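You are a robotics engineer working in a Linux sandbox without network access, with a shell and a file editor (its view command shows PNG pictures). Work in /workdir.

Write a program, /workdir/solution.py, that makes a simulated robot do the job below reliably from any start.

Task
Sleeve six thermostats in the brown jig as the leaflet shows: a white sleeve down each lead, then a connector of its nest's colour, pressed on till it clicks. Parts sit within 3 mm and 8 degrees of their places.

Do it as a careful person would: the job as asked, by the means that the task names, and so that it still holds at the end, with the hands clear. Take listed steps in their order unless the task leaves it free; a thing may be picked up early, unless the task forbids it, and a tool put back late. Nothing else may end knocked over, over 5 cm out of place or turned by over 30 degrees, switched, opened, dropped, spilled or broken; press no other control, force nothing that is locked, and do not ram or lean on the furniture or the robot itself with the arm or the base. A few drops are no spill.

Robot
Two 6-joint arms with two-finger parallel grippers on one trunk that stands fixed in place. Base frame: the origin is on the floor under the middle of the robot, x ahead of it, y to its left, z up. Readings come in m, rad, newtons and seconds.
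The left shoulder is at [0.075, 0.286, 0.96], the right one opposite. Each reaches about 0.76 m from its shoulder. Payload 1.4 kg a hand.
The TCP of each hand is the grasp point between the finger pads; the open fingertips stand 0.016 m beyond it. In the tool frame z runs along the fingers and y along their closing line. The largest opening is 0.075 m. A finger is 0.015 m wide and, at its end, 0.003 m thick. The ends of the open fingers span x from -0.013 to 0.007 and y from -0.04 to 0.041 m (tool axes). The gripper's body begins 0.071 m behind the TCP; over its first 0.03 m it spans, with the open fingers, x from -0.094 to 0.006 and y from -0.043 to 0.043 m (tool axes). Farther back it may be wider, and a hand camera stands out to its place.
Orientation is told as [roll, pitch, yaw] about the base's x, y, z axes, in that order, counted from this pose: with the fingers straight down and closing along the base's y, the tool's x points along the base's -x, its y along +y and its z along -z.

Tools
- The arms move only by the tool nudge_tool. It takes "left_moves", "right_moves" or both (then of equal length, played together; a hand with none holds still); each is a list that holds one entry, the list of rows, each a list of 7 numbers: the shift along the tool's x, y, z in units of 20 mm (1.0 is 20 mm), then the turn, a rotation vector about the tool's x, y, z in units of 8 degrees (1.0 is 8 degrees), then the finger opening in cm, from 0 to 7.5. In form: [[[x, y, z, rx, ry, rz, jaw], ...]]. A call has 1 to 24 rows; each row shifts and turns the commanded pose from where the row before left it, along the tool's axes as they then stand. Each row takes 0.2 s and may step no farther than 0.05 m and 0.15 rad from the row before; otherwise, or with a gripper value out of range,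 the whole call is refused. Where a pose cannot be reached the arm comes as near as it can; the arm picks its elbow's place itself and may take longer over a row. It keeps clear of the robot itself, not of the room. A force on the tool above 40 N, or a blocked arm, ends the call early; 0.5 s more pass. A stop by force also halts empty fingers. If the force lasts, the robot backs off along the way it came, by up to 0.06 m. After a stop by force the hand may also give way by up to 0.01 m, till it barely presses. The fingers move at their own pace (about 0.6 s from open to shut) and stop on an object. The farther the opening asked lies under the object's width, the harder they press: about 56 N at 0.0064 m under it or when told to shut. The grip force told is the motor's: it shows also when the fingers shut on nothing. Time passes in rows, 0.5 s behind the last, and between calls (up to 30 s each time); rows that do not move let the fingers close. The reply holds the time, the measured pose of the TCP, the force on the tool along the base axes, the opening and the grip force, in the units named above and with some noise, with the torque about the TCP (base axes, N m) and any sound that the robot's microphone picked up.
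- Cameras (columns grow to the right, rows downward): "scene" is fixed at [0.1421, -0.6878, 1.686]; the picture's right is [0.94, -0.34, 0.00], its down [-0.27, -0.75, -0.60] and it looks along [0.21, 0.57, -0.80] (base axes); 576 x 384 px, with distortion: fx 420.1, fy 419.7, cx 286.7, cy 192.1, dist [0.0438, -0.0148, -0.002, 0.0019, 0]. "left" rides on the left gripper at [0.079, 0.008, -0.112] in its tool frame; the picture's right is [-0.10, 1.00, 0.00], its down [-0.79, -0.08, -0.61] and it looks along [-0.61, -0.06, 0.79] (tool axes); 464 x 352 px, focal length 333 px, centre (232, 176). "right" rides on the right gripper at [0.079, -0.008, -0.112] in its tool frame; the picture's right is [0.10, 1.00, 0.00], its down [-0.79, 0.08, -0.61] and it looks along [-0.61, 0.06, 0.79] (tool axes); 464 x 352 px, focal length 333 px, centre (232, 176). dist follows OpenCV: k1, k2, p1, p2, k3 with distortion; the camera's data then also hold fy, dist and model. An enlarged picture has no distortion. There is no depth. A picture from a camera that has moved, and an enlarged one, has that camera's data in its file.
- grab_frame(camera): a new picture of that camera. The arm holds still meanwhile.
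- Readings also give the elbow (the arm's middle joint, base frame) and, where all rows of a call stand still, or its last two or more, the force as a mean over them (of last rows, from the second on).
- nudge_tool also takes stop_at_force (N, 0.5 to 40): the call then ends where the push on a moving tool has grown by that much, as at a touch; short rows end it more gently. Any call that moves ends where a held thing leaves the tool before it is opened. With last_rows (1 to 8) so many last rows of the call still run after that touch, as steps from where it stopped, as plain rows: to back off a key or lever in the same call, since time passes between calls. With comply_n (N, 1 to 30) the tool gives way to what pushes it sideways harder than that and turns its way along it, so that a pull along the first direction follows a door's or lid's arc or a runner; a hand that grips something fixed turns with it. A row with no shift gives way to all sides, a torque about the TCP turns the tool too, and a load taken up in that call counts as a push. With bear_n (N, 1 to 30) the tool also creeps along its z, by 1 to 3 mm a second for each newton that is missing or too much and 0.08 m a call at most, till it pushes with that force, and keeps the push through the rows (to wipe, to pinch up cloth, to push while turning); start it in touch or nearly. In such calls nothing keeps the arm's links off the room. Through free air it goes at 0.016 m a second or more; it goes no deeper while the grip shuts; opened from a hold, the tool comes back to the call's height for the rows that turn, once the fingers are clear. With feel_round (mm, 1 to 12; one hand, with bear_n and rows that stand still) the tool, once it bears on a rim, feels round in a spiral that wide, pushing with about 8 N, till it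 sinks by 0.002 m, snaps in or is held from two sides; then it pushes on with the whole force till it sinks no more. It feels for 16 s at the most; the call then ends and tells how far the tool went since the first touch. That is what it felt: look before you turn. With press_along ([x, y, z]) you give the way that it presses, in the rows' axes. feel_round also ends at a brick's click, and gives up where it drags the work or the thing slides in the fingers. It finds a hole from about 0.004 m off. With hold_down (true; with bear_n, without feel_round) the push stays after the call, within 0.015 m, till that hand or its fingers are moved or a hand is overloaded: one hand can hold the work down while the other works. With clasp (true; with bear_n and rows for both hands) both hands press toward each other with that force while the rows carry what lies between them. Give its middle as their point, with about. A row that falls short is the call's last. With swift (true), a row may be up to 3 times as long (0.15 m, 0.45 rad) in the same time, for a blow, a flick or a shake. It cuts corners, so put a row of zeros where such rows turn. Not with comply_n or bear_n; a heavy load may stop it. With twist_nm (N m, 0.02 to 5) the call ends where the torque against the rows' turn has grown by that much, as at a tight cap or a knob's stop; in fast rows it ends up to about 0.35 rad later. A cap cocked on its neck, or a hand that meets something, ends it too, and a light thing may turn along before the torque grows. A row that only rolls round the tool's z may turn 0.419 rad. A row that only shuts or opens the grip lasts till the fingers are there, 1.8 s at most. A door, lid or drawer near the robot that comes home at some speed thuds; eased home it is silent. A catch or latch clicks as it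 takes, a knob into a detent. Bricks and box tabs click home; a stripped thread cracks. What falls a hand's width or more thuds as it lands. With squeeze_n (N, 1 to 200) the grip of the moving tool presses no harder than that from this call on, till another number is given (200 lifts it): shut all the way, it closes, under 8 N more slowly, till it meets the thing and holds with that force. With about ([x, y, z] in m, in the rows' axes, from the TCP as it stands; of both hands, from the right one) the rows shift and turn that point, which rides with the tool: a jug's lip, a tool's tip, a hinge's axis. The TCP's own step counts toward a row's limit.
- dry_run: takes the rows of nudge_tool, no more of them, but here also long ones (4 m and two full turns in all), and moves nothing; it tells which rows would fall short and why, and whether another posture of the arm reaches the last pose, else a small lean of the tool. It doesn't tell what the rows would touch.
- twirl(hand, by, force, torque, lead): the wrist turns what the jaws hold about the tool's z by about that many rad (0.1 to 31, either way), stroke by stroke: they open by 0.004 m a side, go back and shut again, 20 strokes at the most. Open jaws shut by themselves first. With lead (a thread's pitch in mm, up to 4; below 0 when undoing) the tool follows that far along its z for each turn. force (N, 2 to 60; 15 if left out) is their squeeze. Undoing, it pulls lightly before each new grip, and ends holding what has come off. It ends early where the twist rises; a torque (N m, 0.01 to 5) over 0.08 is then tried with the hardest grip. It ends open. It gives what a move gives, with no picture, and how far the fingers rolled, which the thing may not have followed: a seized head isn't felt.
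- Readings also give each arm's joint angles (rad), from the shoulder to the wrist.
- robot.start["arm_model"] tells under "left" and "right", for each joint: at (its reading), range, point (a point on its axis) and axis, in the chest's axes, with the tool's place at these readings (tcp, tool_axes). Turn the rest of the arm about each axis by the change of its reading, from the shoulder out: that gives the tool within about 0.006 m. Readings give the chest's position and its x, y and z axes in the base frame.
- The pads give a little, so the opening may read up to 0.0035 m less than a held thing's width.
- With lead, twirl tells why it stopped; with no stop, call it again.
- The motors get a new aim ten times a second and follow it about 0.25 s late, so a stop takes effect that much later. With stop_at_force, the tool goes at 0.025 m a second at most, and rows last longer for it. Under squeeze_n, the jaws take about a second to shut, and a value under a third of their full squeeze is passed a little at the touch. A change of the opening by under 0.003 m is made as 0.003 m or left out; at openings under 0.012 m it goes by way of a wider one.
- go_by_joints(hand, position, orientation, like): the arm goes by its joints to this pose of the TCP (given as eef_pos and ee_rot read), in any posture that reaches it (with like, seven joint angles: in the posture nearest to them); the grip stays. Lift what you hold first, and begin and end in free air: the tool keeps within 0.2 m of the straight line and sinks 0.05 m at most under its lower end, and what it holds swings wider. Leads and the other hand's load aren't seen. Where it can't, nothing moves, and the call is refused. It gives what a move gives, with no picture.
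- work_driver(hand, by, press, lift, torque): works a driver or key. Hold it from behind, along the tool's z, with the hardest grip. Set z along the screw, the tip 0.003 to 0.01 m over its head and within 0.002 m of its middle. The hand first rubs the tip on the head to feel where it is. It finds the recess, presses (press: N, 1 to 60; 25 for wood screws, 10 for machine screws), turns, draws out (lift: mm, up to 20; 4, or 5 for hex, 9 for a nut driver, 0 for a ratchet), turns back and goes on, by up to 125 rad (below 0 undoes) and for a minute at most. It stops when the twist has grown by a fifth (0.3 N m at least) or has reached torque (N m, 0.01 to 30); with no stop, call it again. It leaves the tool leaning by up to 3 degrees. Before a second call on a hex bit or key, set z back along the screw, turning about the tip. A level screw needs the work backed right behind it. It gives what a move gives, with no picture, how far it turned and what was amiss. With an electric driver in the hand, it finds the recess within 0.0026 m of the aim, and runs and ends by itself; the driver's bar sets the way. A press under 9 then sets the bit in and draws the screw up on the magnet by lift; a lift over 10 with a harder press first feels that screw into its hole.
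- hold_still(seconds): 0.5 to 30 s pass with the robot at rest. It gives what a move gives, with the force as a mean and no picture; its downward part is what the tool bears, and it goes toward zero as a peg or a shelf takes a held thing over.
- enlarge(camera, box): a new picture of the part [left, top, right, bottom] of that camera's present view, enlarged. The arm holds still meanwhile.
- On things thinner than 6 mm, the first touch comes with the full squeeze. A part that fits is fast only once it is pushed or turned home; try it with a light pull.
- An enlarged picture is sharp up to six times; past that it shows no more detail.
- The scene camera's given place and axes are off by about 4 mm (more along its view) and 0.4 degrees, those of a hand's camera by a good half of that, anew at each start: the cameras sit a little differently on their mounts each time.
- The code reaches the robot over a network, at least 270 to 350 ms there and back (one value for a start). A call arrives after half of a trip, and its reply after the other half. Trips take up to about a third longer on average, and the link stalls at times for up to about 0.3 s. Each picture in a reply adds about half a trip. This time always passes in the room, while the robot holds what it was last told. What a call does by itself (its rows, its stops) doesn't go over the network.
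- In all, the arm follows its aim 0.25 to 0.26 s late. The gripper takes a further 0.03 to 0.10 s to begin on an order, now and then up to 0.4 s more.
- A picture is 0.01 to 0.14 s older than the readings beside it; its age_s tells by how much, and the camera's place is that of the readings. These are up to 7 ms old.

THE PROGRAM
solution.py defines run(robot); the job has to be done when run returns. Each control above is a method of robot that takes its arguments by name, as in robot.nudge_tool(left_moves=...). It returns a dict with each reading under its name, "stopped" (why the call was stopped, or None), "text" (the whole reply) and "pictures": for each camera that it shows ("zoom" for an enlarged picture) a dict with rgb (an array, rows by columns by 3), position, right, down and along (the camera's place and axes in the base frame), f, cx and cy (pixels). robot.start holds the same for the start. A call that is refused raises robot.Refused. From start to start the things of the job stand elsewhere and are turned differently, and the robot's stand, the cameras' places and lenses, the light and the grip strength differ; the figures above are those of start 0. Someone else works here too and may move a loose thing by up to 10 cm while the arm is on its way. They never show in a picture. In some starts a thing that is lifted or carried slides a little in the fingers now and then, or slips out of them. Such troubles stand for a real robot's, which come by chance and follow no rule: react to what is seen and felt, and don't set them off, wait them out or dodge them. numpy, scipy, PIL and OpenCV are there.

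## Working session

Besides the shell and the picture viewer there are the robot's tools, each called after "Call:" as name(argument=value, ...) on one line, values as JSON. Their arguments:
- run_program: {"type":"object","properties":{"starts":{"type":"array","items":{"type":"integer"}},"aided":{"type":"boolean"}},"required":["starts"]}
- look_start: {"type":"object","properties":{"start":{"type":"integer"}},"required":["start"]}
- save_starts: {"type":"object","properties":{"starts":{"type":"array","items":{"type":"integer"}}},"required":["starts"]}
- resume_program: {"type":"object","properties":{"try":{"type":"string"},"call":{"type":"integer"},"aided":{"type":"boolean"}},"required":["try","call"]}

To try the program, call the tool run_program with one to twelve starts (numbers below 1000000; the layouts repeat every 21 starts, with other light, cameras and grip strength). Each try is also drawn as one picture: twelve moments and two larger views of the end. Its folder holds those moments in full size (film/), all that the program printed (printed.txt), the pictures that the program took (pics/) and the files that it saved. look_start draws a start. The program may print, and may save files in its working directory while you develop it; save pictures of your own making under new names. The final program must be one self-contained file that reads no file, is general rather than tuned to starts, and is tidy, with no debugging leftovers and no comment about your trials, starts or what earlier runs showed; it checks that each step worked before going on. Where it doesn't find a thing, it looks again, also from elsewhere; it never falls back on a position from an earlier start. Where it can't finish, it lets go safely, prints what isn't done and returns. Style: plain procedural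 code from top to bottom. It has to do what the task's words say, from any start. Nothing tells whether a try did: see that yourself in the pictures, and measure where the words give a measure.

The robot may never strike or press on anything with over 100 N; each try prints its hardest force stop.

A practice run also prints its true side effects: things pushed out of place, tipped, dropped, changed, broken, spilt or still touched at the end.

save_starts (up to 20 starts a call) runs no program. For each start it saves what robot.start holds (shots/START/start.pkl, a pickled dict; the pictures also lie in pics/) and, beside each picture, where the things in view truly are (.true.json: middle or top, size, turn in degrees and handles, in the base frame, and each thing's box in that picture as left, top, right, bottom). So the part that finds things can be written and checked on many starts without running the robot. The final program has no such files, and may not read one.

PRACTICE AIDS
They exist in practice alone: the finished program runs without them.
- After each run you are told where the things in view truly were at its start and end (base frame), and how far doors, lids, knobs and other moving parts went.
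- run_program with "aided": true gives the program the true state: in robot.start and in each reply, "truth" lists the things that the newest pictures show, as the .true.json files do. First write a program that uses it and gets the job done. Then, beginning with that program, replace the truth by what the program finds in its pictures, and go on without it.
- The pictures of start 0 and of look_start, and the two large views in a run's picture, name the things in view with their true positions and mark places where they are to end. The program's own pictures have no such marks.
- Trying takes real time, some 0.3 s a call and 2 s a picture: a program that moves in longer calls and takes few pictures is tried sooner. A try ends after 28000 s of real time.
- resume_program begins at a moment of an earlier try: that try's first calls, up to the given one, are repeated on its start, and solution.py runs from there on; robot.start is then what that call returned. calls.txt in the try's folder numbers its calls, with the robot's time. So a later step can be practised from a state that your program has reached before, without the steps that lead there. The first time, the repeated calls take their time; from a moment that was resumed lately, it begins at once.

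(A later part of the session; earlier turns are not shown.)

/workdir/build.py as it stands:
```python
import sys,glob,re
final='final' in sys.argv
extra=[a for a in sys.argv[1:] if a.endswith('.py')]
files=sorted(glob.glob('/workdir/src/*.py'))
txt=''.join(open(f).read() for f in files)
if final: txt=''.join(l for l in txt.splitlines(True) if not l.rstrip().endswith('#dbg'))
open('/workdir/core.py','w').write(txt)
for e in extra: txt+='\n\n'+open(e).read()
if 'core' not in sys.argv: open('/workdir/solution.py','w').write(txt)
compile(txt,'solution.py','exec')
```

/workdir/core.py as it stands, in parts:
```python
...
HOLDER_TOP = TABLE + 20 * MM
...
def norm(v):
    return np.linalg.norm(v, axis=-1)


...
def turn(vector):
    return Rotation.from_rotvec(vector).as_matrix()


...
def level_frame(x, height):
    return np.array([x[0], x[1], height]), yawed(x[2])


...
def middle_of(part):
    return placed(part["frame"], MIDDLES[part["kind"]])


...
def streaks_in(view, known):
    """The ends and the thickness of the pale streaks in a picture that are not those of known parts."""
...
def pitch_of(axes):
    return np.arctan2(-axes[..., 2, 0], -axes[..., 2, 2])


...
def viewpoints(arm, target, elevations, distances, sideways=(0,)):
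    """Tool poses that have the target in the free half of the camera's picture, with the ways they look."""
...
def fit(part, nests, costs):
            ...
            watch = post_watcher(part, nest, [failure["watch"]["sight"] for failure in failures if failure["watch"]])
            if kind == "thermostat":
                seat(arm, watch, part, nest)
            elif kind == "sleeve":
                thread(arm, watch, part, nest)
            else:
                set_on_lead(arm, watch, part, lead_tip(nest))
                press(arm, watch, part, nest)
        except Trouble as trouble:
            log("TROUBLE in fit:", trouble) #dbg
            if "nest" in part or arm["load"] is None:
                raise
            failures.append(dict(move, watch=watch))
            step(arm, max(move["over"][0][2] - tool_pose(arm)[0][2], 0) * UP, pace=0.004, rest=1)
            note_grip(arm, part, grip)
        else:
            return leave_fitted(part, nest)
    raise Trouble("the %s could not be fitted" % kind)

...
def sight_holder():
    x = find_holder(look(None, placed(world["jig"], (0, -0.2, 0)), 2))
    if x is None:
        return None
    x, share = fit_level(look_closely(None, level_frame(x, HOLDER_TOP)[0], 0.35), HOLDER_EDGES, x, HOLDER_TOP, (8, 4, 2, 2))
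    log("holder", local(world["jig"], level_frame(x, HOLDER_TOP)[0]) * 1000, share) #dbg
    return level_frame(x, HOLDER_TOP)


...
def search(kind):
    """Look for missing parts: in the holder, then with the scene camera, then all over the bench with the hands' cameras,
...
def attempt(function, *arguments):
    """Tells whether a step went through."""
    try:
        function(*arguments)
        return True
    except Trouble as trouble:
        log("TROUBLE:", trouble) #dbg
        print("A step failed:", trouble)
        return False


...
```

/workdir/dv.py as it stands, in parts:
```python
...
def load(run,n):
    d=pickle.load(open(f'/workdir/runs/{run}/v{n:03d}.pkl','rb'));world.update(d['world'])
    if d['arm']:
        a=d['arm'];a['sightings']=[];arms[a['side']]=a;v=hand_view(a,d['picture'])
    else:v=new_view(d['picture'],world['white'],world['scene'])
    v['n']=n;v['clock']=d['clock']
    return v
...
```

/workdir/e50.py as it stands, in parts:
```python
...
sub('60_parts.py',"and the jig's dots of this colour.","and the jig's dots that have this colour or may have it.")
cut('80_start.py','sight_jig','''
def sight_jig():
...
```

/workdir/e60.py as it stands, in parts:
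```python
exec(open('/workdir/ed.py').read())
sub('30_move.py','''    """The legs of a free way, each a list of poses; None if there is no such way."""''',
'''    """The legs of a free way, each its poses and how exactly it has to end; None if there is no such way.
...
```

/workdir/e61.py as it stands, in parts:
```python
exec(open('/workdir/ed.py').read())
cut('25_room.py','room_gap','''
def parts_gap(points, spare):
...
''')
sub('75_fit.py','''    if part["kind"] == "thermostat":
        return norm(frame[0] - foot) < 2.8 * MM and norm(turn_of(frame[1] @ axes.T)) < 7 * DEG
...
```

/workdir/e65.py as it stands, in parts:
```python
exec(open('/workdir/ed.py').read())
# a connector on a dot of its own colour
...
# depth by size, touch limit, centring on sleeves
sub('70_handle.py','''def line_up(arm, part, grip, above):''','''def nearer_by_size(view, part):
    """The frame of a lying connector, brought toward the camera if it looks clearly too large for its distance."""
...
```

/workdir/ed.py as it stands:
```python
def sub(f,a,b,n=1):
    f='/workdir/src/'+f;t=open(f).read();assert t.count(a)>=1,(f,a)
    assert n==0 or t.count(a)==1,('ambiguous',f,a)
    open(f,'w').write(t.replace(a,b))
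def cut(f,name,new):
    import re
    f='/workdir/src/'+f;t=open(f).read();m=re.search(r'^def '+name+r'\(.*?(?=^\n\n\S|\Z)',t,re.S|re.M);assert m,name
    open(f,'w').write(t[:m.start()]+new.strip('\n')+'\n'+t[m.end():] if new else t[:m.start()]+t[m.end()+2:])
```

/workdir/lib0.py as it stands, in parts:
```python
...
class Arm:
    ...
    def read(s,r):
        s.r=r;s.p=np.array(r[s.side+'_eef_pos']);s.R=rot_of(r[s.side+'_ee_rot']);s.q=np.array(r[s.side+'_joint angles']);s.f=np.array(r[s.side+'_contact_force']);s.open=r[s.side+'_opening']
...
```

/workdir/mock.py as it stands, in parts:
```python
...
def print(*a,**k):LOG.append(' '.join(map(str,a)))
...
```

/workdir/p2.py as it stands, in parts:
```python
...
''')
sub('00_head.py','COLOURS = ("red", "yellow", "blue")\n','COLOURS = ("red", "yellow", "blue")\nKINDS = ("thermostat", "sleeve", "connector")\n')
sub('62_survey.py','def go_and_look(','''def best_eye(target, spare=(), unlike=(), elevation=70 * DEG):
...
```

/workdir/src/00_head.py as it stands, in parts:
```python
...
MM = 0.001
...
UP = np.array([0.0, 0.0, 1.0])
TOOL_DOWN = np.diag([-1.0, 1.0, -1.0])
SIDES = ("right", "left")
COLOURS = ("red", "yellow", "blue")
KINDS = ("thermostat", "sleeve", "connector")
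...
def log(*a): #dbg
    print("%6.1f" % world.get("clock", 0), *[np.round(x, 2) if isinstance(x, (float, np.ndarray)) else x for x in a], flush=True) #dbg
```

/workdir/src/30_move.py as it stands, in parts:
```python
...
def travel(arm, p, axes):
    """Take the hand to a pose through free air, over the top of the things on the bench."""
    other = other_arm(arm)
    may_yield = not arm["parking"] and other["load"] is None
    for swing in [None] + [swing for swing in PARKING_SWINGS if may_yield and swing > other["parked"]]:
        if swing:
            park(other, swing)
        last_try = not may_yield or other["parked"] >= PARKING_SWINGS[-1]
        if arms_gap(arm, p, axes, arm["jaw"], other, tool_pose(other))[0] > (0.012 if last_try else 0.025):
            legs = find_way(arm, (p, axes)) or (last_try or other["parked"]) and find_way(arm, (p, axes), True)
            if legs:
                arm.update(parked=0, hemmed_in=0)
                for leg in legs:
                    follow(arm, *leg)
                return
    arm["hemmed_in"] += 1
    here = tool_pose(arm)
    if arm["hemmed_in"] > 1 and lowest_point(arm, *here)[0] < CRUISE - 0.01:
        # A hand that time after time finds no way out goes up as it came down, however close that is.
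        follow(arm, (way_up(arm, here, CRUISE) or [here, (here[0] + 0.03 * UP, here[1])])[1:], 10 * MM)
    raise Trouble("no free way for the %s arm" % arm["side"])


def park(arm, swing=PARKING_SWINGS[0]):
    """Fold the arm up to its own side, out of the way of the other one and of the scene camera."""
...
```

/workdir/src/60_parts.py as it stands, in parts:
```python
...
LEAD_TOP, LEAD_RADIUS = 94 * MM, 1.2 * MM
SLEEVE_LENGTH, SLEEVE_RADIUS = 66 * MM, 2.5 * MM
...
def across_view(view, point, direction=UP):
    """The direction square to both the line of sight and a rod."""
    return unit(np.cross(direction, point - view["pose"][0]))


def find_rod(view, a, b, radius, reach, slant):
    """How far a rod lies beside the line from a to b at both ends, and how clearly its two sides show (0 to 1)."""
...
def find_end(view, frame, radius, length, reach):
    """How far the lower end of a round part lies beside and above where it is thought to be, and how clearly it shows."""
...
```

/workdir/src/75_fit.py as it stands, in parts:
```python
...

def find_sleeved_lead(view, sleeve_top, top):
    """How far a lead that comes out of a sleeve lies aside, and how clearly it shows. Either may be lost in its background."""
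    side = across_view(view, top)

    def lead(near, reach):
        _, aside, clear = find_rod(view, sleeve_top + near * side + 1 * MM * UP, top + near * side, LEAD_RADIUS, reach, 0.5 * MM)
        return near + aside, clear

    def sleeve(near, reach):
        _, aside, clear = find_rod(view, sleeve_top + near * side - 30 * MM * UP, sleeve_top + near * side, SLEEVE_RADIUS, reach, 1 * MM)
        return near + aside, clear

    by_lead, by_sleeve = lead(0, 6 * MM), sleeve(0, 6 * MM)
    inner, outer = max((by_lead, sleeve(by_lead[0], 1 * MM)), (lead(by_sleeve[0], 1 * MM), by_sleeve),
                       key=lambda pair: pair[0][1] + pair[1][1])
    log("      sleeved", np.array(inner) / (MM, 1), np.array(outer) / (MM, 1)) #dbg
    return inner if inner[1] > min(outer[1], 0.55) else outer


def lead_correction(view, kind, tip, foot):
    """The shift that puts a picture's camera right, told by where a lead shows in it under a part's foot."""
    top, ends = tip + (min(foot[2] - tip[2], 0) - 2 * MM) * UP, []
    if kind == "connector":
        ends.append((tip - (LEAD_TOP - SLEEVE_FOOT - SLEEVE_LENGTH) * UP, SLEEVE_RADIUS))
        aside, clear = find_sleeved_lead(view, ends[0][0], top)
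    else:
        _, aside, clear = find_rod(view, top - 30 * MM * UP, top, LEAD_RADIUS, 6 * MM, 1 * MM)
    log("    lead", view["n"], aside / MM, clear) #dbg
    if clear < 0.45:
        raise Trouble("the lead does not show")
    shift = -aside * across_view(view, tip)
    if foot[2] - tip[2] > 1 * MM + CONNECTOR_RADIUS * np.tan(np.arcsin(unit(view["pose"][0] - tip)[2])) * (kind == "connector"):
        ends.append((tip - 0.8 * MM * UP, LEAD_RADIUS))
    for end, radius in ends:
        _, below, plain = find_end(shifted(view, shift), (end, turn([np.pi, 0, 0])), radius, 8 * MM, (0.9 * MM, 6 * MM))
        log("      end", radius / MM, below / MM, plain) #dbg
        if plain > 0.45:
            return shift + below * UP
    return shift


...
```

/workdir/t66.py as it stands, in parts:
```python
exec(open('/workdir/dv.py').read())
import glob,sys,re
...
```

```bash
cd /workdir && python3 - <<'EOF'
exec(open('/workdir/ed.py').read())
cut('75_fit.py','find_sleeved_lead','''
def find_sleeved_lead(view, sleeve_top, top):
    """How far a lead that comes out of a sleeve lies aside, and how clearly it shows. The lead, the sleeve or the sleeve's
    top may each be lost in the background or mistaken for a line in it, so the place counts where they show best together."""
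    side = across_view(view, top)

    def lead(near, reach):
        _, aside, clear = find_rod(view, sleeve_top + near * side + 1 * MM * UP, top + near * side, LEAD_RADIUS, reach, 0.5 * MM)
        return near + aside, clear

    def sleeve(near, reach):
        _, aside, clear = find_rod(view, sleeve_top + near * side - 30 * MM * UP, sleeve_top + near * side, SLEEVE_RADIUS, reach, 1 * MM)
        return near + aside, clear

    def shoulder(near, reach):
        aside, _, clear = find_end(view, (sleeve_top + near * side, UPSIDE_DOWN), SLEEVE_RADIUS, 8 * MM, (reach, 6 * MM))
        return near - aside, clear

    cues, trios = (lead, sleeve, shoulder), []
    for first in cues:
        found = first(0, 6 * MM)
        trios.append([found if cue is first else cue(found[0], 1 * MM) for cue in cues])
    inner, outer, _ = max(trios, key=lambda trio: sum(clear for _, clear in trio))
    log("      sleeved", np.array(inner) / (MM, 1), np.array(outer) / (MM, 1)) #dbg
    return inner if inner[1] > min(outer[1], 0.55) else outer
''')
sub('75_fit.py','(end, turn([np.pi, 0, 0]))','(end, UPSIDE_DOWN)')
sub('00_head.py','''TOOL_DOWN = np.diag([-1.0, 1.0, -1.0])
''','''TOOL_DOWN = np.diag([-1.0, 1.0, -1.0])
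UPSIDE_DOWN = np.diag([1.0, -1.0, -1.0])
''')
sub('30_move.py','''        if swing:
            park(other, swing)
        last_try''','''        if swing and not attempt(park, other, swing):
            # This arm may be what hems the other one in.
            park(arm)
            park(other, swing)
        last_try''')
EOF
cat src/63_strays.py; sed -n '1,/^def across_view/p' src/60_parts.py
```

```text
# ---------------------------------------------------------------- sleeves and thermostats that have fallen

# The pale stretch of a part's axis.
PALE = dict(sleeve=(0, SLEEVE_LENGTH), thermostat=(9 * MM, LEAD_TOP - 1 * MM))
# How high the axis of a part is that lies flat.
LYING_HEIGHTS = dict(sleeve=SLEEVE_RADIUS, thermostat=9 * MM, connector=CONNECTOR_RADIUS)


def pale_ends(part):
    return placed(part["frame"], np.outer(PALE[part["kind"]], UP))


def trace_rod(pale, middle, along, mm):
    """The ends and the width of the pale streak that runs through a pixel; mm is a millimetre in pixels."""
    stations, offsets = np.arange(-100, 100, 0.5) * mm, np.arange(-6, 6.1, 0.2) * mm
    for _ in range(3):
        across = np.array([-along[1], along[0]])
        strip = sample(pale, middle + stations[:, None, None] * along + offsets[:, None] * across)
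        core = strip[:, abs(offsets) < 0.9 * mm].max(1)
        runs = ndimage.label(ndimage.binary_closing(core > 0.45 * np.median(core[abs(stations) < 6 * mm]), np.ones(7)))[0]
        run = (runs == runs[len(runs) // 2]) & (runs > 0)
        if run.sum() < 10:
            return None
        profile = np.median(strip[run], 0)
        hump = ndimage.label(profile > 0.5 * profile[abs(offsets) < 2 * mm].max())[0]
        band = hump == hump[np.argmax(profile * (abs(offsets) < 2 * mm))]
        weights = strip[run] * ndimage.binary_dilation(band, iterations=4) + 1e-6
        slope, offset = np.polyfit(stations[run], weights @ offsets / weights.sum(1), 1)
        ends = middle + np.outer(stations[run][[0, -1]], along + slope * across) + offset * across
        middle, along = ends.mean(0), unit(ends[1] - ends[0])
    return ends, band.sum() * 0.2 * mm


def like_white_tube(view, ends, width, mm):
    """Whether a streak is as long, thick, colourless and bright against both its sides as a sleeve or a lead is."""
    along = unit(ends[1] - ends[0])
    across, line = np.array([-along[1], along[0]]), np.linspace(*ends, 40)[2:-2]
    middle = np.log(np.max([sample(view["rgb"], line + offset * mm * across) for offset in (-0.5, 0, 0.5)], 0) + 15)
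    sides = [np.log(sample(view["rgb"], line + way * (width / 2 + 1.2 * mm + 1) * across).min(1) + 15) for way in (-1, 1)]
    contrast = middle.min(1) - np.max(sides, 0)
    length = norm(ends[1] - ends[0])
    long = length > 55 * mm and np.median(contrast) > 0.33
    plain = length > 30 * mm and width > 1.65 * mm and np.median(contrast) > 0.42 and np.percentile(contrast, 25) > 0.27
    return (long or plain) and width < 8.5 * mm and np.median(np.ptp(middle, axis=1)) < 0.2


def streaks_in(view, known):
    """The ends and the thickness of the pale streaks in a picture that are not those of known parts."""
    mm = MM * view["f"] / norm(on_level(view, np.array(view["rgb"].shape[1::-1]) / 2, TABLE) - view["pose"][0])
    white = cv2.GaussianBlur(view["rgb"].min(2), (0, 0), 0.6)
    ground = cv2.morphologyEx(white, cv2.MORPH_OPEN, cv2.getStructuringElement(cv2.MORPH_ELLIPSE, (2 * int(5 * mm) + 3,) * 2))
    pale = (white - ground) * view["free"]
    pixels = np.argwhere(pale > 25 + 0.3 * ground)[::max(int(mm * mm / 2), 1), ::-1].astype(float)
    angles, found = yawed(np.arange(0, 180, 2) * DEG)[:, :2, :2], []
    for _ in range(40):
        if len(pixels) < 15:
            break
        cells = np.floor(pixels @ angles / (np.array([30, 2.5]) * mm)).astype(int)
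        codes, counts = np.unique((np.arange(len(angles))[:, None] * 1000 + cells[..., 0] + 500) * 10000 + cells[..., 1] + 5000, return_counts=True)
        best = codes[counts.argmax()] // 10000000
        seed = np.all(cells[best] == (codes[counts.argmax()] // 10000 % 1000 - 500, codes[counts.argmax()] % 10000 - 5000), 1)
        rod = trace_rod(pale, pixels[seed].mean(0), angles[best][:, 0], mm)
        pixels = pixels[~seed & (rod is None or rod_gap(pixels, *rod[0], rod[1] / 2 + mm) > 0)]
        if rod and like_white_tube(view, *rod, mm) and not any(is_streak_of(view, rod[0], part) for part in known):
            found.append((rod[0], rod[1] / mm * MM))
    return found


def is_streak_of(view, ends, part):
    if part["kind"] not in PALE or part.get("held"):
        return False
    line = placed(part["frame"], np.outer((-5 * MM, PALE[part["kind"]][1] + 3 * MM), UP))
    return rod_gap(ends, *project(view, line), 7 * MM * pixels_per_metre(view, middle_of(part))).max() < 0


def rod_between(kind, lower, upper):
    """A sleeve or a thermostat that has its upper end here and points away from the lower one."""
    axis = UP if unit(upper - lower)[2] > 0.96 else unit(upper - lower)
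    across = unit(np.cross((1e-3, 0, 1), axis))
    frame = (upper - PALE[kind][1] * axis, np.stack([across, np.cross(axis, across), axis], 1))
    return dict(kind=kind, frame=frame, colour="yellow" if kind == "thermostat" else None, detail=0)


def strays_in(view):
    """What else may be a sleeve or a thermostat in a picture: its ends there, and where they are if it lies flat."""
    found = []
    for pixels, _ in streaks_in(view, world["parts"]):
        ends = np.array([resting_place(view, pixel, 5 * MM) for pixel in pixels])
        if (30 * MM < norm(ends[1] - ends[0]) < 0.2 and in_work_area(ends).all() and local(world["jig"], ends)[:, 1].min() < NEIGHBOUR
                and not behind_something(view["pose"][0], ends.mean(0)) and not behind_an_arm(view, ends.mean(0))):
            found.append(dict(view=view, pixels=pixels, ends=ends))
    return found


def streaks_near(view, ends, part):
    """The streaks of a picture that come near to a line, each with how far it is from that on the whole."""
    line, scale = project(view, np.linspace(*ends, 30)), pixels_per_metre(view, ends.mean(0))
    streaks = streaks_in(view, [other for other in world["parts"] if other is not part])
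    gaps = [rod_gap(line, *pixels, 0) / scale for pixels, _ in streaks]
    return [(*streak, gap.mean()) for streak, gap in zip(streaks, gaps) if gap.min() < 20 * MM]


def meeting_points(views, streaks):
    """The two points that show as the ends of two streaks, and how far the pictures disagree on them."""
    planes = []
    for view, pixels in zip(views, streaks):
        sights = rays(view, pixels)
        normal = unit(np.cross(*sights))
        planes.append([(normal, 0.3 * np.cross(normal, sight)) for sight in sights])
    planes = np.concatenate(planes, 1)
    places = dot(planes, np.repeat([view["pose"][0] for view in views], 2, 0))
    points = np.array([np.linalg.lstsq(rows, values, rcond=None)[0] for rows, values in zip(planes, places)])
    return points, norm(dot(planes, points[:, None]) - places).sum() / 0.3


def case_shows(view, end, outward):
    """How much there is of brass and of edges where a thermostat's case would be if this were the foot of its lead."""
    side = across_view(view, end, outward)
    spots = end + np.linspace(-4, 16, 41)[:, None, None] * MM * outward + np.array([-8, -6, -4, 4, 6, 8])[:, None] * MM * side
    pixels = project(view, spots)
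    strip = np.log(sample(cv2.GaussianBlur(view["rgb"], (0, 0), 1), pixels) + 15)
    change = norm(strip[3:] - strip[:-3])
    edges = np.sort((change / (change + 0.15)).mean(1))[-12:].mean()
    brass = ramp(sample(-view["cold"], pixels), 0.25, 0.5) * (sample(view["grey"], pixels) < 170)
    return edges + brass.mean()


def rod_in_two_views(views, options):
    """The sleeve or thermostat that best explains one of the streaks of each of two pictures; None if none does."""
    best = (np.inf, None, None)
    for first, thick, gap in options[0]:
        for second, thick_too, gap_too in options[1]:
            kind = "sleeve" if thick + thick_too > 7.4 * MM else "thermostat"
            for way in (1, -1):
                ends, miss = meeting_points(views, (first, second[::way]))
                short = PALE[kind][1] - PALE[kind][0] - norm(ends[1] - ends[0])
                doubt = miss + max(0.7 * short, -short) + 0.3 * (gap + gap_too)
                log("    rod", kind, ends.ravel() * 1000, np.array([miss, short, gap, gap_too, thick, thick_too, doubt]) * 1000) #dbg
                rests = ends[:, 2].min() > TABLE - 6 * MM and (ends[:, 2] - support_under(ends)).min() < 22 * MM
                if rests and miss < 12 * MM and -16 * MM < short < 22 * MM and abs(thick - thick_too) < 2 * MM and doubt < best[0]:
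                    best = (doubt, kind, ends[np.argsort(ends[:, 2])])
    _, kind, ends = best
    if kind is None:
        return None
    axis, floor = unit(ends[1] - ends[0]), support_under(ends)
    if axis[2] > 0.7:
        return rod_between(kind, *ends)
    if floor[0] == floor[1] and axis[2] < 0.125 and abs(ends[:, 2].mean() - floor[0] - LYING_HEIGHTS[kind]) < 9 * MM:
        ends = on_level(views[1], project(views[1], ends), floor[0] + LYING_HEIGHTS[kind])
    if kind == "thermostat":
        cases = [sum(case_shows(view, end, way * axis) for view in views) for end, way in zip(ends, (-1, 1))]
        log("    cases", np.array(cases)) #dbg
        return rod_between(kind, *ends[::1 if cases[0] > cases[1] else -1])
    ends = ends[np.argsort(ends[:, 0])]
    return rod_between(kind, ends[0], ends.mean(0) + SLEEVE_LENGTH / 2 * unit(ends[1] - ends[0]))


def find_rod_near(arm, ends, part=None, unlike=()):
    """Look from two sides at a pale streak that is about here. Returns the part that it is, or None."""
    views, options = [], []
    for _ in range(2):
        go_and_look(arm, ends.mean(0), [part], unlike)
        views.append(look_closely(arm, ends.mean(0), 0.2))
        options.append(streaks_near(views[-1], ends, part))
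        log("  streaks", views[-1]["n"], len(options[-1])) #dbg
        if not options[-1]:
            return None
        sights = rays(views[-1], min(options[-1], key=lambda streak: streak[2])[0])
        middle, along = unit(sights.sum(0)), unit(sights[1] - sights[0])
        unlike = list(unlike) + [unit(middle + slope * along) for slope in (-0.7, 0, 0.7)]
    return rod_in_two_views(views, options)


def examine_rod(arm, part):
    """Find exactly how a sleeve or a thermostat lies that has fallen. A sleeve is taken the other way round each time."""
    found = find_rod_near(arm, pale_ends(part), part, sights_to_avoid(part))
    note_sight(part, camera_of(arm))
    if found is None or found["kind"] != part["kind"]:
        doubt_part(part, "does not show where it should")
    part.update(frame=found["frame"], unseen=0, examined=arm["side"])
    if part["kind"] == "sleeve" and not stands(part) and int(part.get("fails", 0)) % 3 == 2:
        part["frame"] = reversed_frame(part)
    log("examined rod", part["kind"], pale_ends(part).ravel() * 1000) #dbg


def follow_streaks(views, kind, checked):
    """Look into the pale streaks of some pictures while a part of this kind is missing or a bit of brass may be a fallen one."""
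    strays = sum((strays_in(view) for view in views), [])
    for stray in sorted(strays, key=lambda one: abs(norm(one["ends"][1] - one["ends"][0]) - 75 * MM))[:8]:
        ends = stray["ends"]
        brass = [part for part in loose(*KINDS) if part.get("colour") == "yellow" and shows_colour(part)
                 and norm(flat(ends - middle_of(part))).min() < 20 * MM]
        new = (all(norm(ends.mean(0) - place) > 20 * MM for place in checked)
               and not any(is_streak_of(stray["view"], stray["pixels"], part) for part in world["parts"]))
        if new and (lacking(kind) or brass and kind == "thermostat"):
            checked.append(ends.mean(0))
            arm = best_eye(ends.mean(0))
            found = find_rod_near(arm, ends)
            log("STRAY", ends.ravel() * 1000, found and (found["kind"], (pale_ends(found).ravel() * 1000).round())) #dbg
            if found:
                for part in loose(*KINDS):
                    if found["kind"] == "thermostat" and part.get("colour") == "yellow" and norm(middle_of(part) - middle_of(found)) < 16 * MM:
                        forget(part)
                take_in(found)


# ---------------------------------------------------------------- the parts in pictures

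def block(x, y, z):
    return np.array([(a, b, c) for a in x for b in y for c in z]) * MM


def spindle(profile, x=0, y=0):
    """Points round a turned shape, given as pairs of height and radius in mm."""
    return np.vstack([edge_ring((x, y, z), radius, 16)[:, 0] for z, radius in profile]) * MM


# A thermostat's frame lies amid its foot, x toward the grey screw. A connector's or a sleeve's lies in its lower
# end, z along it. Shapes are convex solids in drawing order: points, whether they have the part's colour, and
# for those that can hide the rest, the side from which they do.
LEAD_TOP, LEAD_RADIUS = 94 * MM, 1.2 * MM
SLEEVE_LENGTH, SLEEVE_RADIUS = 66 * MM, 2.5 * MM
CONNECTOR_LENGTH, CONNECTOR_RADIUS = 26 * MM, 4.5 * MM
SLEEVE_FOOT, CONNECTOR_DEPTH = 9 * MM, 12 * MM
SHAPES = dict(
    thermostat=[(block((-13, 13), (-6.5, 6.5), (5.5, 7)), 1, None),
                (block((-8, 4), (6.3, 7.6), (5, 8)), 1, None),
                (block((-2, 10), (-7.6, -6.3), (5, 8)), 1, None),
                (block((-14, -13), (-4.7, 4.7), (2, 7)), 1, None),
                (spindle([(7, 2), (8.5, 2)], 6, -1), 0, None),
                (spindle([(10, 1.2), (94, 1.2)]), 0, None),
                (block((-15, 15), (8.3, 9), (0, 9)), 0, (0, 1, 0)),
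                (block((-15, 15), (-9, -8.3), (0, 9)), 0, (0, -1, 0)),
                (block((14.3, 15), (-9, 9), (0, 9)), 0, (1, 0, 0))],
    connector=[(spindle([(0, 4.5), (17, 4.5), (20, 3.5)]), 1, None),
               (spindle([(20, 2), (24.5, 2), (26, 1.1)]), 0, (0, 0, 1))])
BALL = spindle([(-1, 0), (-0.7, 0.7), (0, 1), (0.7, 0.7), (1, 0)]) / MM
WIDTHS = dict(thermostat=2 * LEAD_RADIUS, sleeve=2 * SLEEVE_RADIUS, connector=2 * CONNECTOR_RADIUS)
MIDDLES = dict(thermostat=7 * MM * UP, connector=10 * MM * UP, sleeve=33 * MM * UP)


def middle_of(part):
    return placed(part["frame"], MIDDLES[part["kind"]])


def moved_frame(frame, x, about):
    spin = turn(x[3:])
    return about + x[:3] + spin @ (frame[0] - about), spin @ frame[1]


def hull_distance(pixels, spots):
    """How far spots lie outside the convex hull of pixels."""
    hull = pixels[cv2.convexHull(pixels.astype(np.float32), returnPoints=False)[:, 0]]
    along = np.roll(hull, -1, 0) - hull
    real = norm(along) > 1e-3
    normals = unit(along[real]) @ np.array([[0.0, -1.0], [1.0, 0.0]])
    return (spots @ normals.T - dot(hull[real], normals)).max(-1, initial=-1e3)


def paint(patch, kind, frame):
    image = np.zeros(patch["image"].shape)
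    eye = local(frame, patch["pose"][0])
    for points, coloured, side in SHAPES[kind]:
        if side is None or dot(eye - points[0], np.array(side)) > 0:
            cover = np.clip(0.5 - hull_distance(project(patch, placed(frame, points)), patch["spots"]), 0, 1)
            image += cover * (coloured - image)
    return image


def colour_strength(view, colour):
    warm, cold = view["warm"], view["cold"]
    return {"red": warm + cold - 0.15, "blue": cold - warm, "yellow": -cold - 1.2 * warm}[colour]


def off_dots(view, colour):
    """Weights that leave out the fingers, and the jig's dots that have this colour or may have it."""
    weights = view["free"].copy()
    for middle, name in zip(DOTS, world["colours"]):
        if name in (colour, None):
            blank_out(weights, view, placed(world["jig"], edge_ring(middle, 8.5 * MM, 20)[:, 0]))
    return weights


def off_steps(view, point):
    """Weights that leave out the fingers, and the top of the jig or the holder if a point lies low behind it."""
    weights = view["free"].copy()
    nearer = point + np.outer((10, 20, 30), MM * unit(flat(view["pose"][0] - point)))
    for frame, low, high in world["supports"]:
        if point[2] < frame[0][2] - 3 * MM and np.any(support_under(nearer) == frame[0][2]):
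            x, y = (np.clip(local(frame, point)[i] / MM + np.array([-40, 40]), low[i] / MM - 1, high[i] / MM + 1) for i in (0, 1))
            blank_out(weights, view, placed(frame, block(x, y, (0,))))
    return weights


def unhidden(view, part):
    """The picture without what may hide a part or be taken for it: a step, the other hand, and the other parts."""
    free, eye = off_steps(view, middle_of(part)), view["pose"][0]
    for arm in arms.values():
        if arm is not view["arm"]:
            for outline in finger_outlines(arm["opening"]):
                blank_out(free, view, placed(tool_pose(arm), outline))
    for other in world["parts"]:
        if other is not part and not other.get("held"):
            for a, b, radius in rods_of(other):
                if other.get("colour") == part.get("colour") or norm(b - eye) < norm(middle_of(part) - eye):
                    blank_out(free, view, np.vstack([end + (radius + 0.7 * MM) * BALL for end in (a, b)]))
    return dict(view, free=free)


def cut_patch(view, part, margin, detail=2600):
    """The part's surroundings in a picture, scaled down, as the share that each pixel has of the part's colour."""
    corners = project(view, placed(part["frame"], SHAPES[part["kind"]][0][0]))
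    scale = pixels_per_metre(view, middle_of(part))
    shrink = max(1, int(round(scale / detail)))
    low = np.clip(corners.min(0) - margin * scale, 0, None).astype(int)
    high = np.minimum(corners.max(0) + margin * scale, view["rgb"].shape[1::-1]).astype(int)
    size = (high - low) // shrink
    if size.min() < 6:
        return None

    def shrunk(image):
        image = image[low[1]:low[1] + size[1] * shrink, low[0]:low[0] + size[0] * shrink]
        return image.reshape(size[1], shrink, size[0], shrink).mean((1, 3))

    weights = off_dots(view, part["colour"])
    if part.get("held"):
        behind = np.ones_like(weights)
        blank_out(behind, view, placed(part["frame"], 1.1 * SHAPES[part["kind"]][0][0]))
        weights = np.maximum(weights, view["free"] * (1 - behind))
    weights = shrunk(weights)
    strength = colour_strength(view, part["colour"])
    inside = shrunk(strength)[(shrunk(view[part["colour"]]) > 0.5) & (weights > 0.5)]
    if len(inside) < 8:
        return None
    level = np.median(inside)
    return dict(pose=view["pose"], f=view["f"] / shrink, centre=(view["centre"] - low + 0.5) / shrink - 0.5,
                image=shrunk(ramp(strength, 0.25 * level, 0.6 * level)), weights=weights, level=level,
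                strength=shrunk(strength), scale=scale / shrink, spots=np.moveaxis(np.indices(size[::-1])[::-1], 0, -1).astype(float))


def freedom(shifts=(), turns=()):
    return np.array([np.r_[v, 0, 0, 0] for v in shifts] + [np.r_[0, 0, 0, v] for v in turns])


ON_LEVEL = freedom(5 * MM * np.eye(3)[:2], [0.2 * UP])


def across_sight(view, part):
    """The ways in which one picture can tell that a part is off, if its height is not known better than its place."""
    side = across_view(view, middle_of(part))
    return freedom(5 * MM * np.array([side, np.cross(unit(middle_of(part) - view["pose"][0]), side)]), [0.2 * UP])


def fit_part(views, part, ways, reach=3 * MM):
    """The part's frame that best explains the pictures, and how well it does (0 to 1).

    ways holds the shifts and turns by which it may be off.
    """
    patches = [cut_patch(view, part, reach + 4 * MM) for view in views]
    if any(patch is None for patch in patches):
        return part["frame"], 0.0
    x, about = np.zeros(len(ways)), middle_of(part)

    def painted(y):
        return [paint(patch, part["kind"], moved_frame(part["frame"], y @ ways, about)) for patch in patches]

    def misfit(y):
        return np.concatenate([(band * cv2.GaussianBlur((image - patch["image"]) * patch["weights"], (0, 0),
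                                                        max(blur * patch["scale"], 0.6))).ravel()
                               for image, patch, band in zip(painted(y), patches, bands)])

    for blur in np.geomspace(reach / 1.5, 0.25 * MM, 6):
        bands = [ramp(cv2.GaussianBlur(image, (0, 0), max((blur + 0.5 * MM) * patch["scale"], 1)), 0, 0.05)
                 for image, patch in zip(painted(x), patches)]
        for _ in range(2):
            miss, slopes = jacobian(misfit, x, 2e-3)
            x -= np.linalg.solve(slopes.T @ slopes + 0.5 * np.eye(len(x)), slopes.T @ miss + 0.5 * x).clip(-1, 1)
    shares = [np.sum(np.minimum(image, patch["image"]) * patch["weights"])
              / max(np.sum(np.maximum(image, patch["image"] * band) * patch["weights"]), 0.4 * image.sum(), 1)
              for image, patch, band in zip(painted(x), patches, bands)]
    return moved_frame(part["frame"], x @ ways, about), min(shares)


def across_view(view, point, direction=UP):
```

```bash
cd /workdir && grep -l "Traceback" runs/0[3-5]*/log.txt 2>/dev/null | while read f; do echo $f $(tail -1 $f | cut -c1-120); done; python3 build.py final && wc solution.py && python3 -m pyflakes solution.py 2>&1 | head; cat > t67.py <<'EOF'
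import ast,re,collections
src=open('/workdir/solution.py').read();T=ast.parse(src)
loads=collections.Counter(n.id for n in ast.walk(T) if isinstance(n,ast.Name) and isinstance(n.ctx,ast.Load))
for n in T.body:
    if isinstance(n,(ast.FunctionDef,ast.ClassDef)) and not loads[n.name]: print('unused def',n.name)
    if isinstance(n,ast.Assign):
        for m in ast.walk(n):
            if isinstance(m,ast.Name) and isinstance(m.ctx,ast.Store) and not loads[m.id]: print('unused const',m.id)
for f in ast.walk(T):
    if isinstance(f,ast.FunctionDef):
        L={n.id for n in ast.walk(f) if isinstance(n,ast.Name) and isinstance(n.ctx,ast.Load)}
        for n in ast.walk(f):
            if isinstance(n,ast.Name) and isinstance(n.ctx,ast.Store) and n.id not in L and n.id!='_': print('unused local',f.name,n.id,n.lineno)
        for a in f.args.args:
            if a.arg not in L: print('unused arg',f.name,a.arg)
print('long lines',[(i+1,len(l)) for i,l in enumerate(src.splitlines()) if len(l)>135])
print(re.findall(r'.*(?:dbg|log\(|pickle|open\(|trial|checkpoint|time\.).*',src)[:20])
print([i for i in range(len(src)) if src.startswith('\n\n\n\n',i)])
EOF
python3 t67.py | cut -c1-900; grep -n "#" solution.py | grep -v -- "-----" | cut -c1-190
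```

```text
  3083  20512 155178 solution.py
python3.13: No module named pyflakes
unused def pitch_of
unused local sight_holder share 2793
long lines [(188, 137), (1561, 148), (1699, 143), (1766, 136), (1775, 138), (2134, 136), (2450, 137), (2743, 136)]
['    logs = np.log(cv2.GaussianBlur(rgb, (0, 0), 0.6) + 8)', '    cast = np.median(np.log(pixels / pixels[:, 1:2]), axis=0)', '    strip = np.log(sample(view["rgb"], pixels) + 15)', '    image = np.log(view["rgb"] + 15)', '    left, middle, right = (np.log(sample(view["rgb"], project(view, line[:, None] + np.array(offsets)[:, None] * MM * side)) + 15)', '    middle = np.log(np.max([sample(view["rgb"], line + offset * mm * across) for offset in (-0.5, 0, 0.5)], 0) + 15)', '    sides = [np.log(sample(view["rgb"], line + way * (width / 2 + 1.2 * mm + 1) * across).min(1) + 15) for way in (-1, 1)]', '    strip = np.log(sample(cv2.GaussianBlur(view["rgb"], (0, 0), 1), pixels) + 15)', '    """Find exactly how a sleeve or a thermostat lies that has fallen. A sleeve is taken the other way round each time."""']
[]
30:# What is known of the room and of the two arms; filled in by run.
120:    # With the hand turned square to the arm, two joints line up and the wrist swings wildly.
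122:    # Swung inward beyond the square, the hand is boxed in by the pole between the arms.
176:# The robot itself keeps the links of one arm this much farther from the other arm than their size asks.
260:    # The robot keeps clear of its own body by its readings.
305:# Spread of what makes the true hand differ from its reading: joint offsets, sag of the
306:# joints under the arm's weight, and the shift and tilt of the arm's foot.
505:            # A hand that is caught at the robot's own body gets free by moving away from it.
517:            # This arm may be what hems the other one in.
531:        # A hand that time after time finds no way out goes up as it came down, however close that is.
736:# The jig's frame lies in its top, amid the nests; y runs along the row, the coloured dots lie at -x.
866:    # A strip of the jig without a dot, at the rim of a wide picture, fits nearly anywhere.
922:# A thermostat's frame lies amid its foot, x toward the grey screw. A connector's or a sleeve's lies in its lower
923:# end, z along it. Shapes are convex solids in drawing order: points, whether they have the part's colour, and
924:# for those that can hide the rest, the side from which they do.
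1150:# The job lies within this part of the jig's frame; to the left of NEIGHBOUR another job's things begin.
1153:# The axes of a connector or a sleeve that lies along x, and of a thermostat that does.
1239:            # Brass is a much duller yellow than the connectors' plastic; a thermostat is also larger and has a lead.
1505:# The pale stretch of a part's axis.
1507:# How high the axis of a part is that lies flat.
1706:# Where a hand's camera sits in the tool's frame, and how far from the tool's z its picture begins.
1709:# How much wider than a part the fingers may open for it, with the cost of that, by whether the part stands.
1890:        # A sleeve that is gripped low can jam in its hole.
1896:        # Fingers that come down off centre roll a connector away from a wall.
1911:        # Leaning fingers rise along themselves, so that the part stays midway between them.
1925:        # The camera has to see a thermostat's case, and the lead under a sleeve or a connector.
2088:        # It can be stood up by a hand that leans toward its case.
2247:                # The fingers must not come down on the case, so it is taken to be nearer rather than lower.
2251:                # Far from the jig, the hand's height is least well known.
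2305:            # What the fingertips have touched tells how far along the line of sight the part truly is.
2311:                # If they stop so high again, it was the bench after all.
2369:# How far the joints give under a torque (rad per N m): at their motors, which the readings show, and beyond them.
2741:# The robot's own body: the plate that the arms stand on, the pole between them, and the head.
2967:        # The nest that lies farthest from the holder comes first: not every sleeve can be brought to it.
```

```bash
cd /workdir && grep -h "^ *[0-9.]* holder \[" runs/0[45]*/log.txt | awk '{print $NF}' | sort -n | awk '{a[NR]=$1} END{print NR, a[1], a[2], a[3], a[int(NR/2)], a[NR]}'; for n in 188 1561 1699 1766 1775 2134 2450 2743; do sed -n ${n}p solution.py; done; grep -n "pitch_of" src/*.py | cut -c1-90
```

```text
71 0.56 0.59 0.68 0.87 1.0
    for z, ample in ((14.5, 1), (11, 1), (6, 1.05), (0, 1.15), (-7, 1.3), (-15, 1.4), (-24, 1.45), (-34, 1.45), (-46, 1.45), (-60, 1.4)):
        codes, counts = np.unique((np.arange(len(angles))[:, None] * 1000 + cells[..., 0] + 500) * 10000 + cells[..., 1] + 5000, return_counts=True)
                    if found["kind"] == "thermostat" and part.get("colour") == "yellow" and norm(middle_of(part) - middle_of(found)) < 16 * MM:
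    p, axes, sight, distance, cost = viewpoints(arm, target, (30, 40, 50, 60, 70), (0.24, 0.28, 0.33, 0.39, 0.46, 0.55), (0, 0.3, -0.3))
    ends = [end for part in spare if part and part["kind"] == "connector" for end in placed(part["frame"], np.outer((0, 0, 24), MM * UP))]
RODS = dict(thermostat=[((0, 0, 9), (0, 0, 93), 2.5), ((-11, 4.5, 4.5), (11, 4.5, 4.5), 4.5), ((-11, -4.5, 4.5), (11, -4.5, 4.5), 4.5)],
        _, aside, clear = find_rod(view, sleeve_top + near * side - 30 * MM * UP, sleeve_top + near * side, SLEEVE_RADIUS, reach, 1 * MM)
    ((-0.15, -0.43, 0.78), (0.165, 0.43, 0.895)), ((-0.12, -0.05, 0.85), (0.025, 0.05, 1.5)), ((-0.2, -0.12, 1.45), (0.06, 0.12, 1.6)))]
src/65_plan.py:12:def pitch_of(axes):
src/75_fit.py:297:        log("FIT", kind, nest, move["cost"], pitch_of(move["over"][1]) /
src/90_job.py:49:        log("TAKE", part["kind"], part.get("colour"), move["arm"]["side"]
```

```bash
cd /workdir && python3 - <<'EOF'
exec(open('/workdir/ed.py').read())
sub('65_plan.py','''def pitch_of(axes):
    return np.arctan2(-axes[..., 2, 0], -axes[..., 2, 2])


''','')
open('/workdir/src/00_head.py','a').write('def pitch_of(axes): return np.arctan2(-axes[..., 2, 0], -axes[..., 2, 2]) #dbg\n')
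sub('80_start.py','''    return level_frame(x, HOLDER_TOP)
''','''    return level_frame(x, HOLDER_TOP) if share > 0.25 else None
''')
sub('25_room.py','''(-15, 1.4), (-24, 1.45), (-34''','''(-15, 1.4),
                     (-24, 1.45), (-34''')
sub('63_strays.py','''        codes, counts = np.unique((np.arange(len(angles))[:, None] * 1000 + cells[..., 0] + 500) * 10000 + cells[..., 1] + 5000, return_counts=True)
        best = codes[counts.argmax()] // 10000000
        seed = np.all(cells[best] == (codes[counts.argmax()] // 10000 % 1000 - 500, codes[counts.argmax()] % 10000 - 5000), 1)
''','''        codes = (np.arange(len(angles))[:, None] * 1000 + cells[..., 0] + 500) * 10000 + cells[..., 1] + 5000
        values, counts = np.unique(codes, return_counts=True)
        fullest = codes == values[counts.argmax()]
        best = fullest.any(1).argmax()
        seed = fullest[best]
''')
sub('63_strays.py','''                    if found["kind"] == "thermostat" and part.get("colour") == "yellow" and norm(middle_of(part) - middle_of(found)) < 16 * MM:
''','''                    near = norm(middle_of(part) - middle_of(found)) < 16 * MM
                    if near and found["kind"] == "thermostat" and part.get("colour") == "yellow":
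''')
sub('65_plan.py','''    p, axes, sight, distance, cost = viewpoints(arm, target, (30, 40, 50, 60, 70), (0.24, 0.28, 0.33, 0.39, 0.46, 0.55), (0, 0.3, -0.3))
''','''    distances = (0.24, 0.28, 0.33, 0.39, 0.46, 0.55)
    p, axes, sight, distance, cost = viewpoints(arm, target, (30, 40, 50, 60, 70), distances, (0, 0.3, -0.3))
''')
sub('65_plan.py','''if part and part["kind"] == "connector" for end in''','''if part and part["kind"] == "connector"
            for end in''')
sub('70_handle.py','''((0, 0, 93), 2.5), ((-11'''[1:],'''(0, 0, 93), 2.5),
                        ((-11''')
sub('75_fit.py','''        _, aside, clear = find_rod(view, sleeve_top + near * side - 30 * MM * UP, sleeve_top + near * side, SLEEVE_RADIUS, reach, 1 * MM)
''','''        end = sleeve_top + near * side
        _, aside, clear = find_rod(view, end - 30 * MM * UP, end, SLEEVE_RADIUS, reach, 1 * MM)
''')
sub('80_start.py','''    ((-0.15, -0.43, 0.78), (0.165, 0.43, 0.895)), ((-0.12, -0.05, 0.85), (0.025, 0.05, 1.5)), ((-0.2, -0.12, 1.45), (0.06, 0.12, 1.6)))]
''','''    ((-0.15, -0.43, 0.78), (0.165, 0.43, 0.895)),
    ((-0.12, -0.05, 0.85), (0.025, 0.05, 1.5)),
    ((-0.2, -0.12, 1.45), (0.06, 0.12, 1.6)))]
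''')
sub('90_job.py','''    """Tells whether a step went through."""
''','''    """Tells whether a step went through. A fit that fails to compute counts like any other mishap."""
''')
sub('90_job.py','''    except Trouble as trouble:
        log("TROUBLE:", trouble) #dbg
''','''    except (Trouble, ValueError, IndexError, cv2.error) as trouble:
        if not isinstance(trouble, Trouble): log("NUMERIC", traceback.format_exc()) #dbg
        log("TROUBLE:", trouble) #dbg
''')
EOF
cp core.py core_old.py; python3 build.py final && python3 t67.py | cut -c1-200 | head -4; python3 build.py core
cat > t68.py <<'EOF'
exec(open('/workdir/dv.py').read())
import re
src=open('/workdir/src_bak11/63_strays.py').read()
m=re.search(r'^def streaks_in\(.*?(?=^\n\n\S|\Z)',src,re.S|re.M)
exec(m.group(0).replace('def streaks_in','def streaks_old'))
bad=tot=0
for n in range(100,160,2):
    v=load('055_start8407',n)
    a,b=streaks_in(v,[]),streaks_old(v,[]);tot+=len(a)
    bad+=len(a)!=len(b) or any(not np.allclose(x[0],y[0]) for x,y in zip(a,b))
print(tot,bad)
EOF
python3 t68.py; ./mk.sh 1 17
```

```text
long lines []
['    logs = np.log(cv2.GaussianBlur(rgb, (0, 0), 0.6) + 8)', '    cast = np.median(np.log(pixels / pixels[:, 1:2]), axis=0)', '    strip = np.log(sample(view["rgb"], pixels) + 15)', '    image = np.l
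[]
53 0
1 nests 333333 t 1715 cpu 136 aside 6 reach 0 amiss 0 {}
17 nests 333333 t 1576 cpu 140 aside 4 reach 0 amiss 0 {}
```

```bash
cd /workdir && rm -rf src_bak12 && cp -r src src_bak12 && python3 build.py final && cp solution.py solution_final056.py && grep -c dbg solution.py
```

```text
0
```

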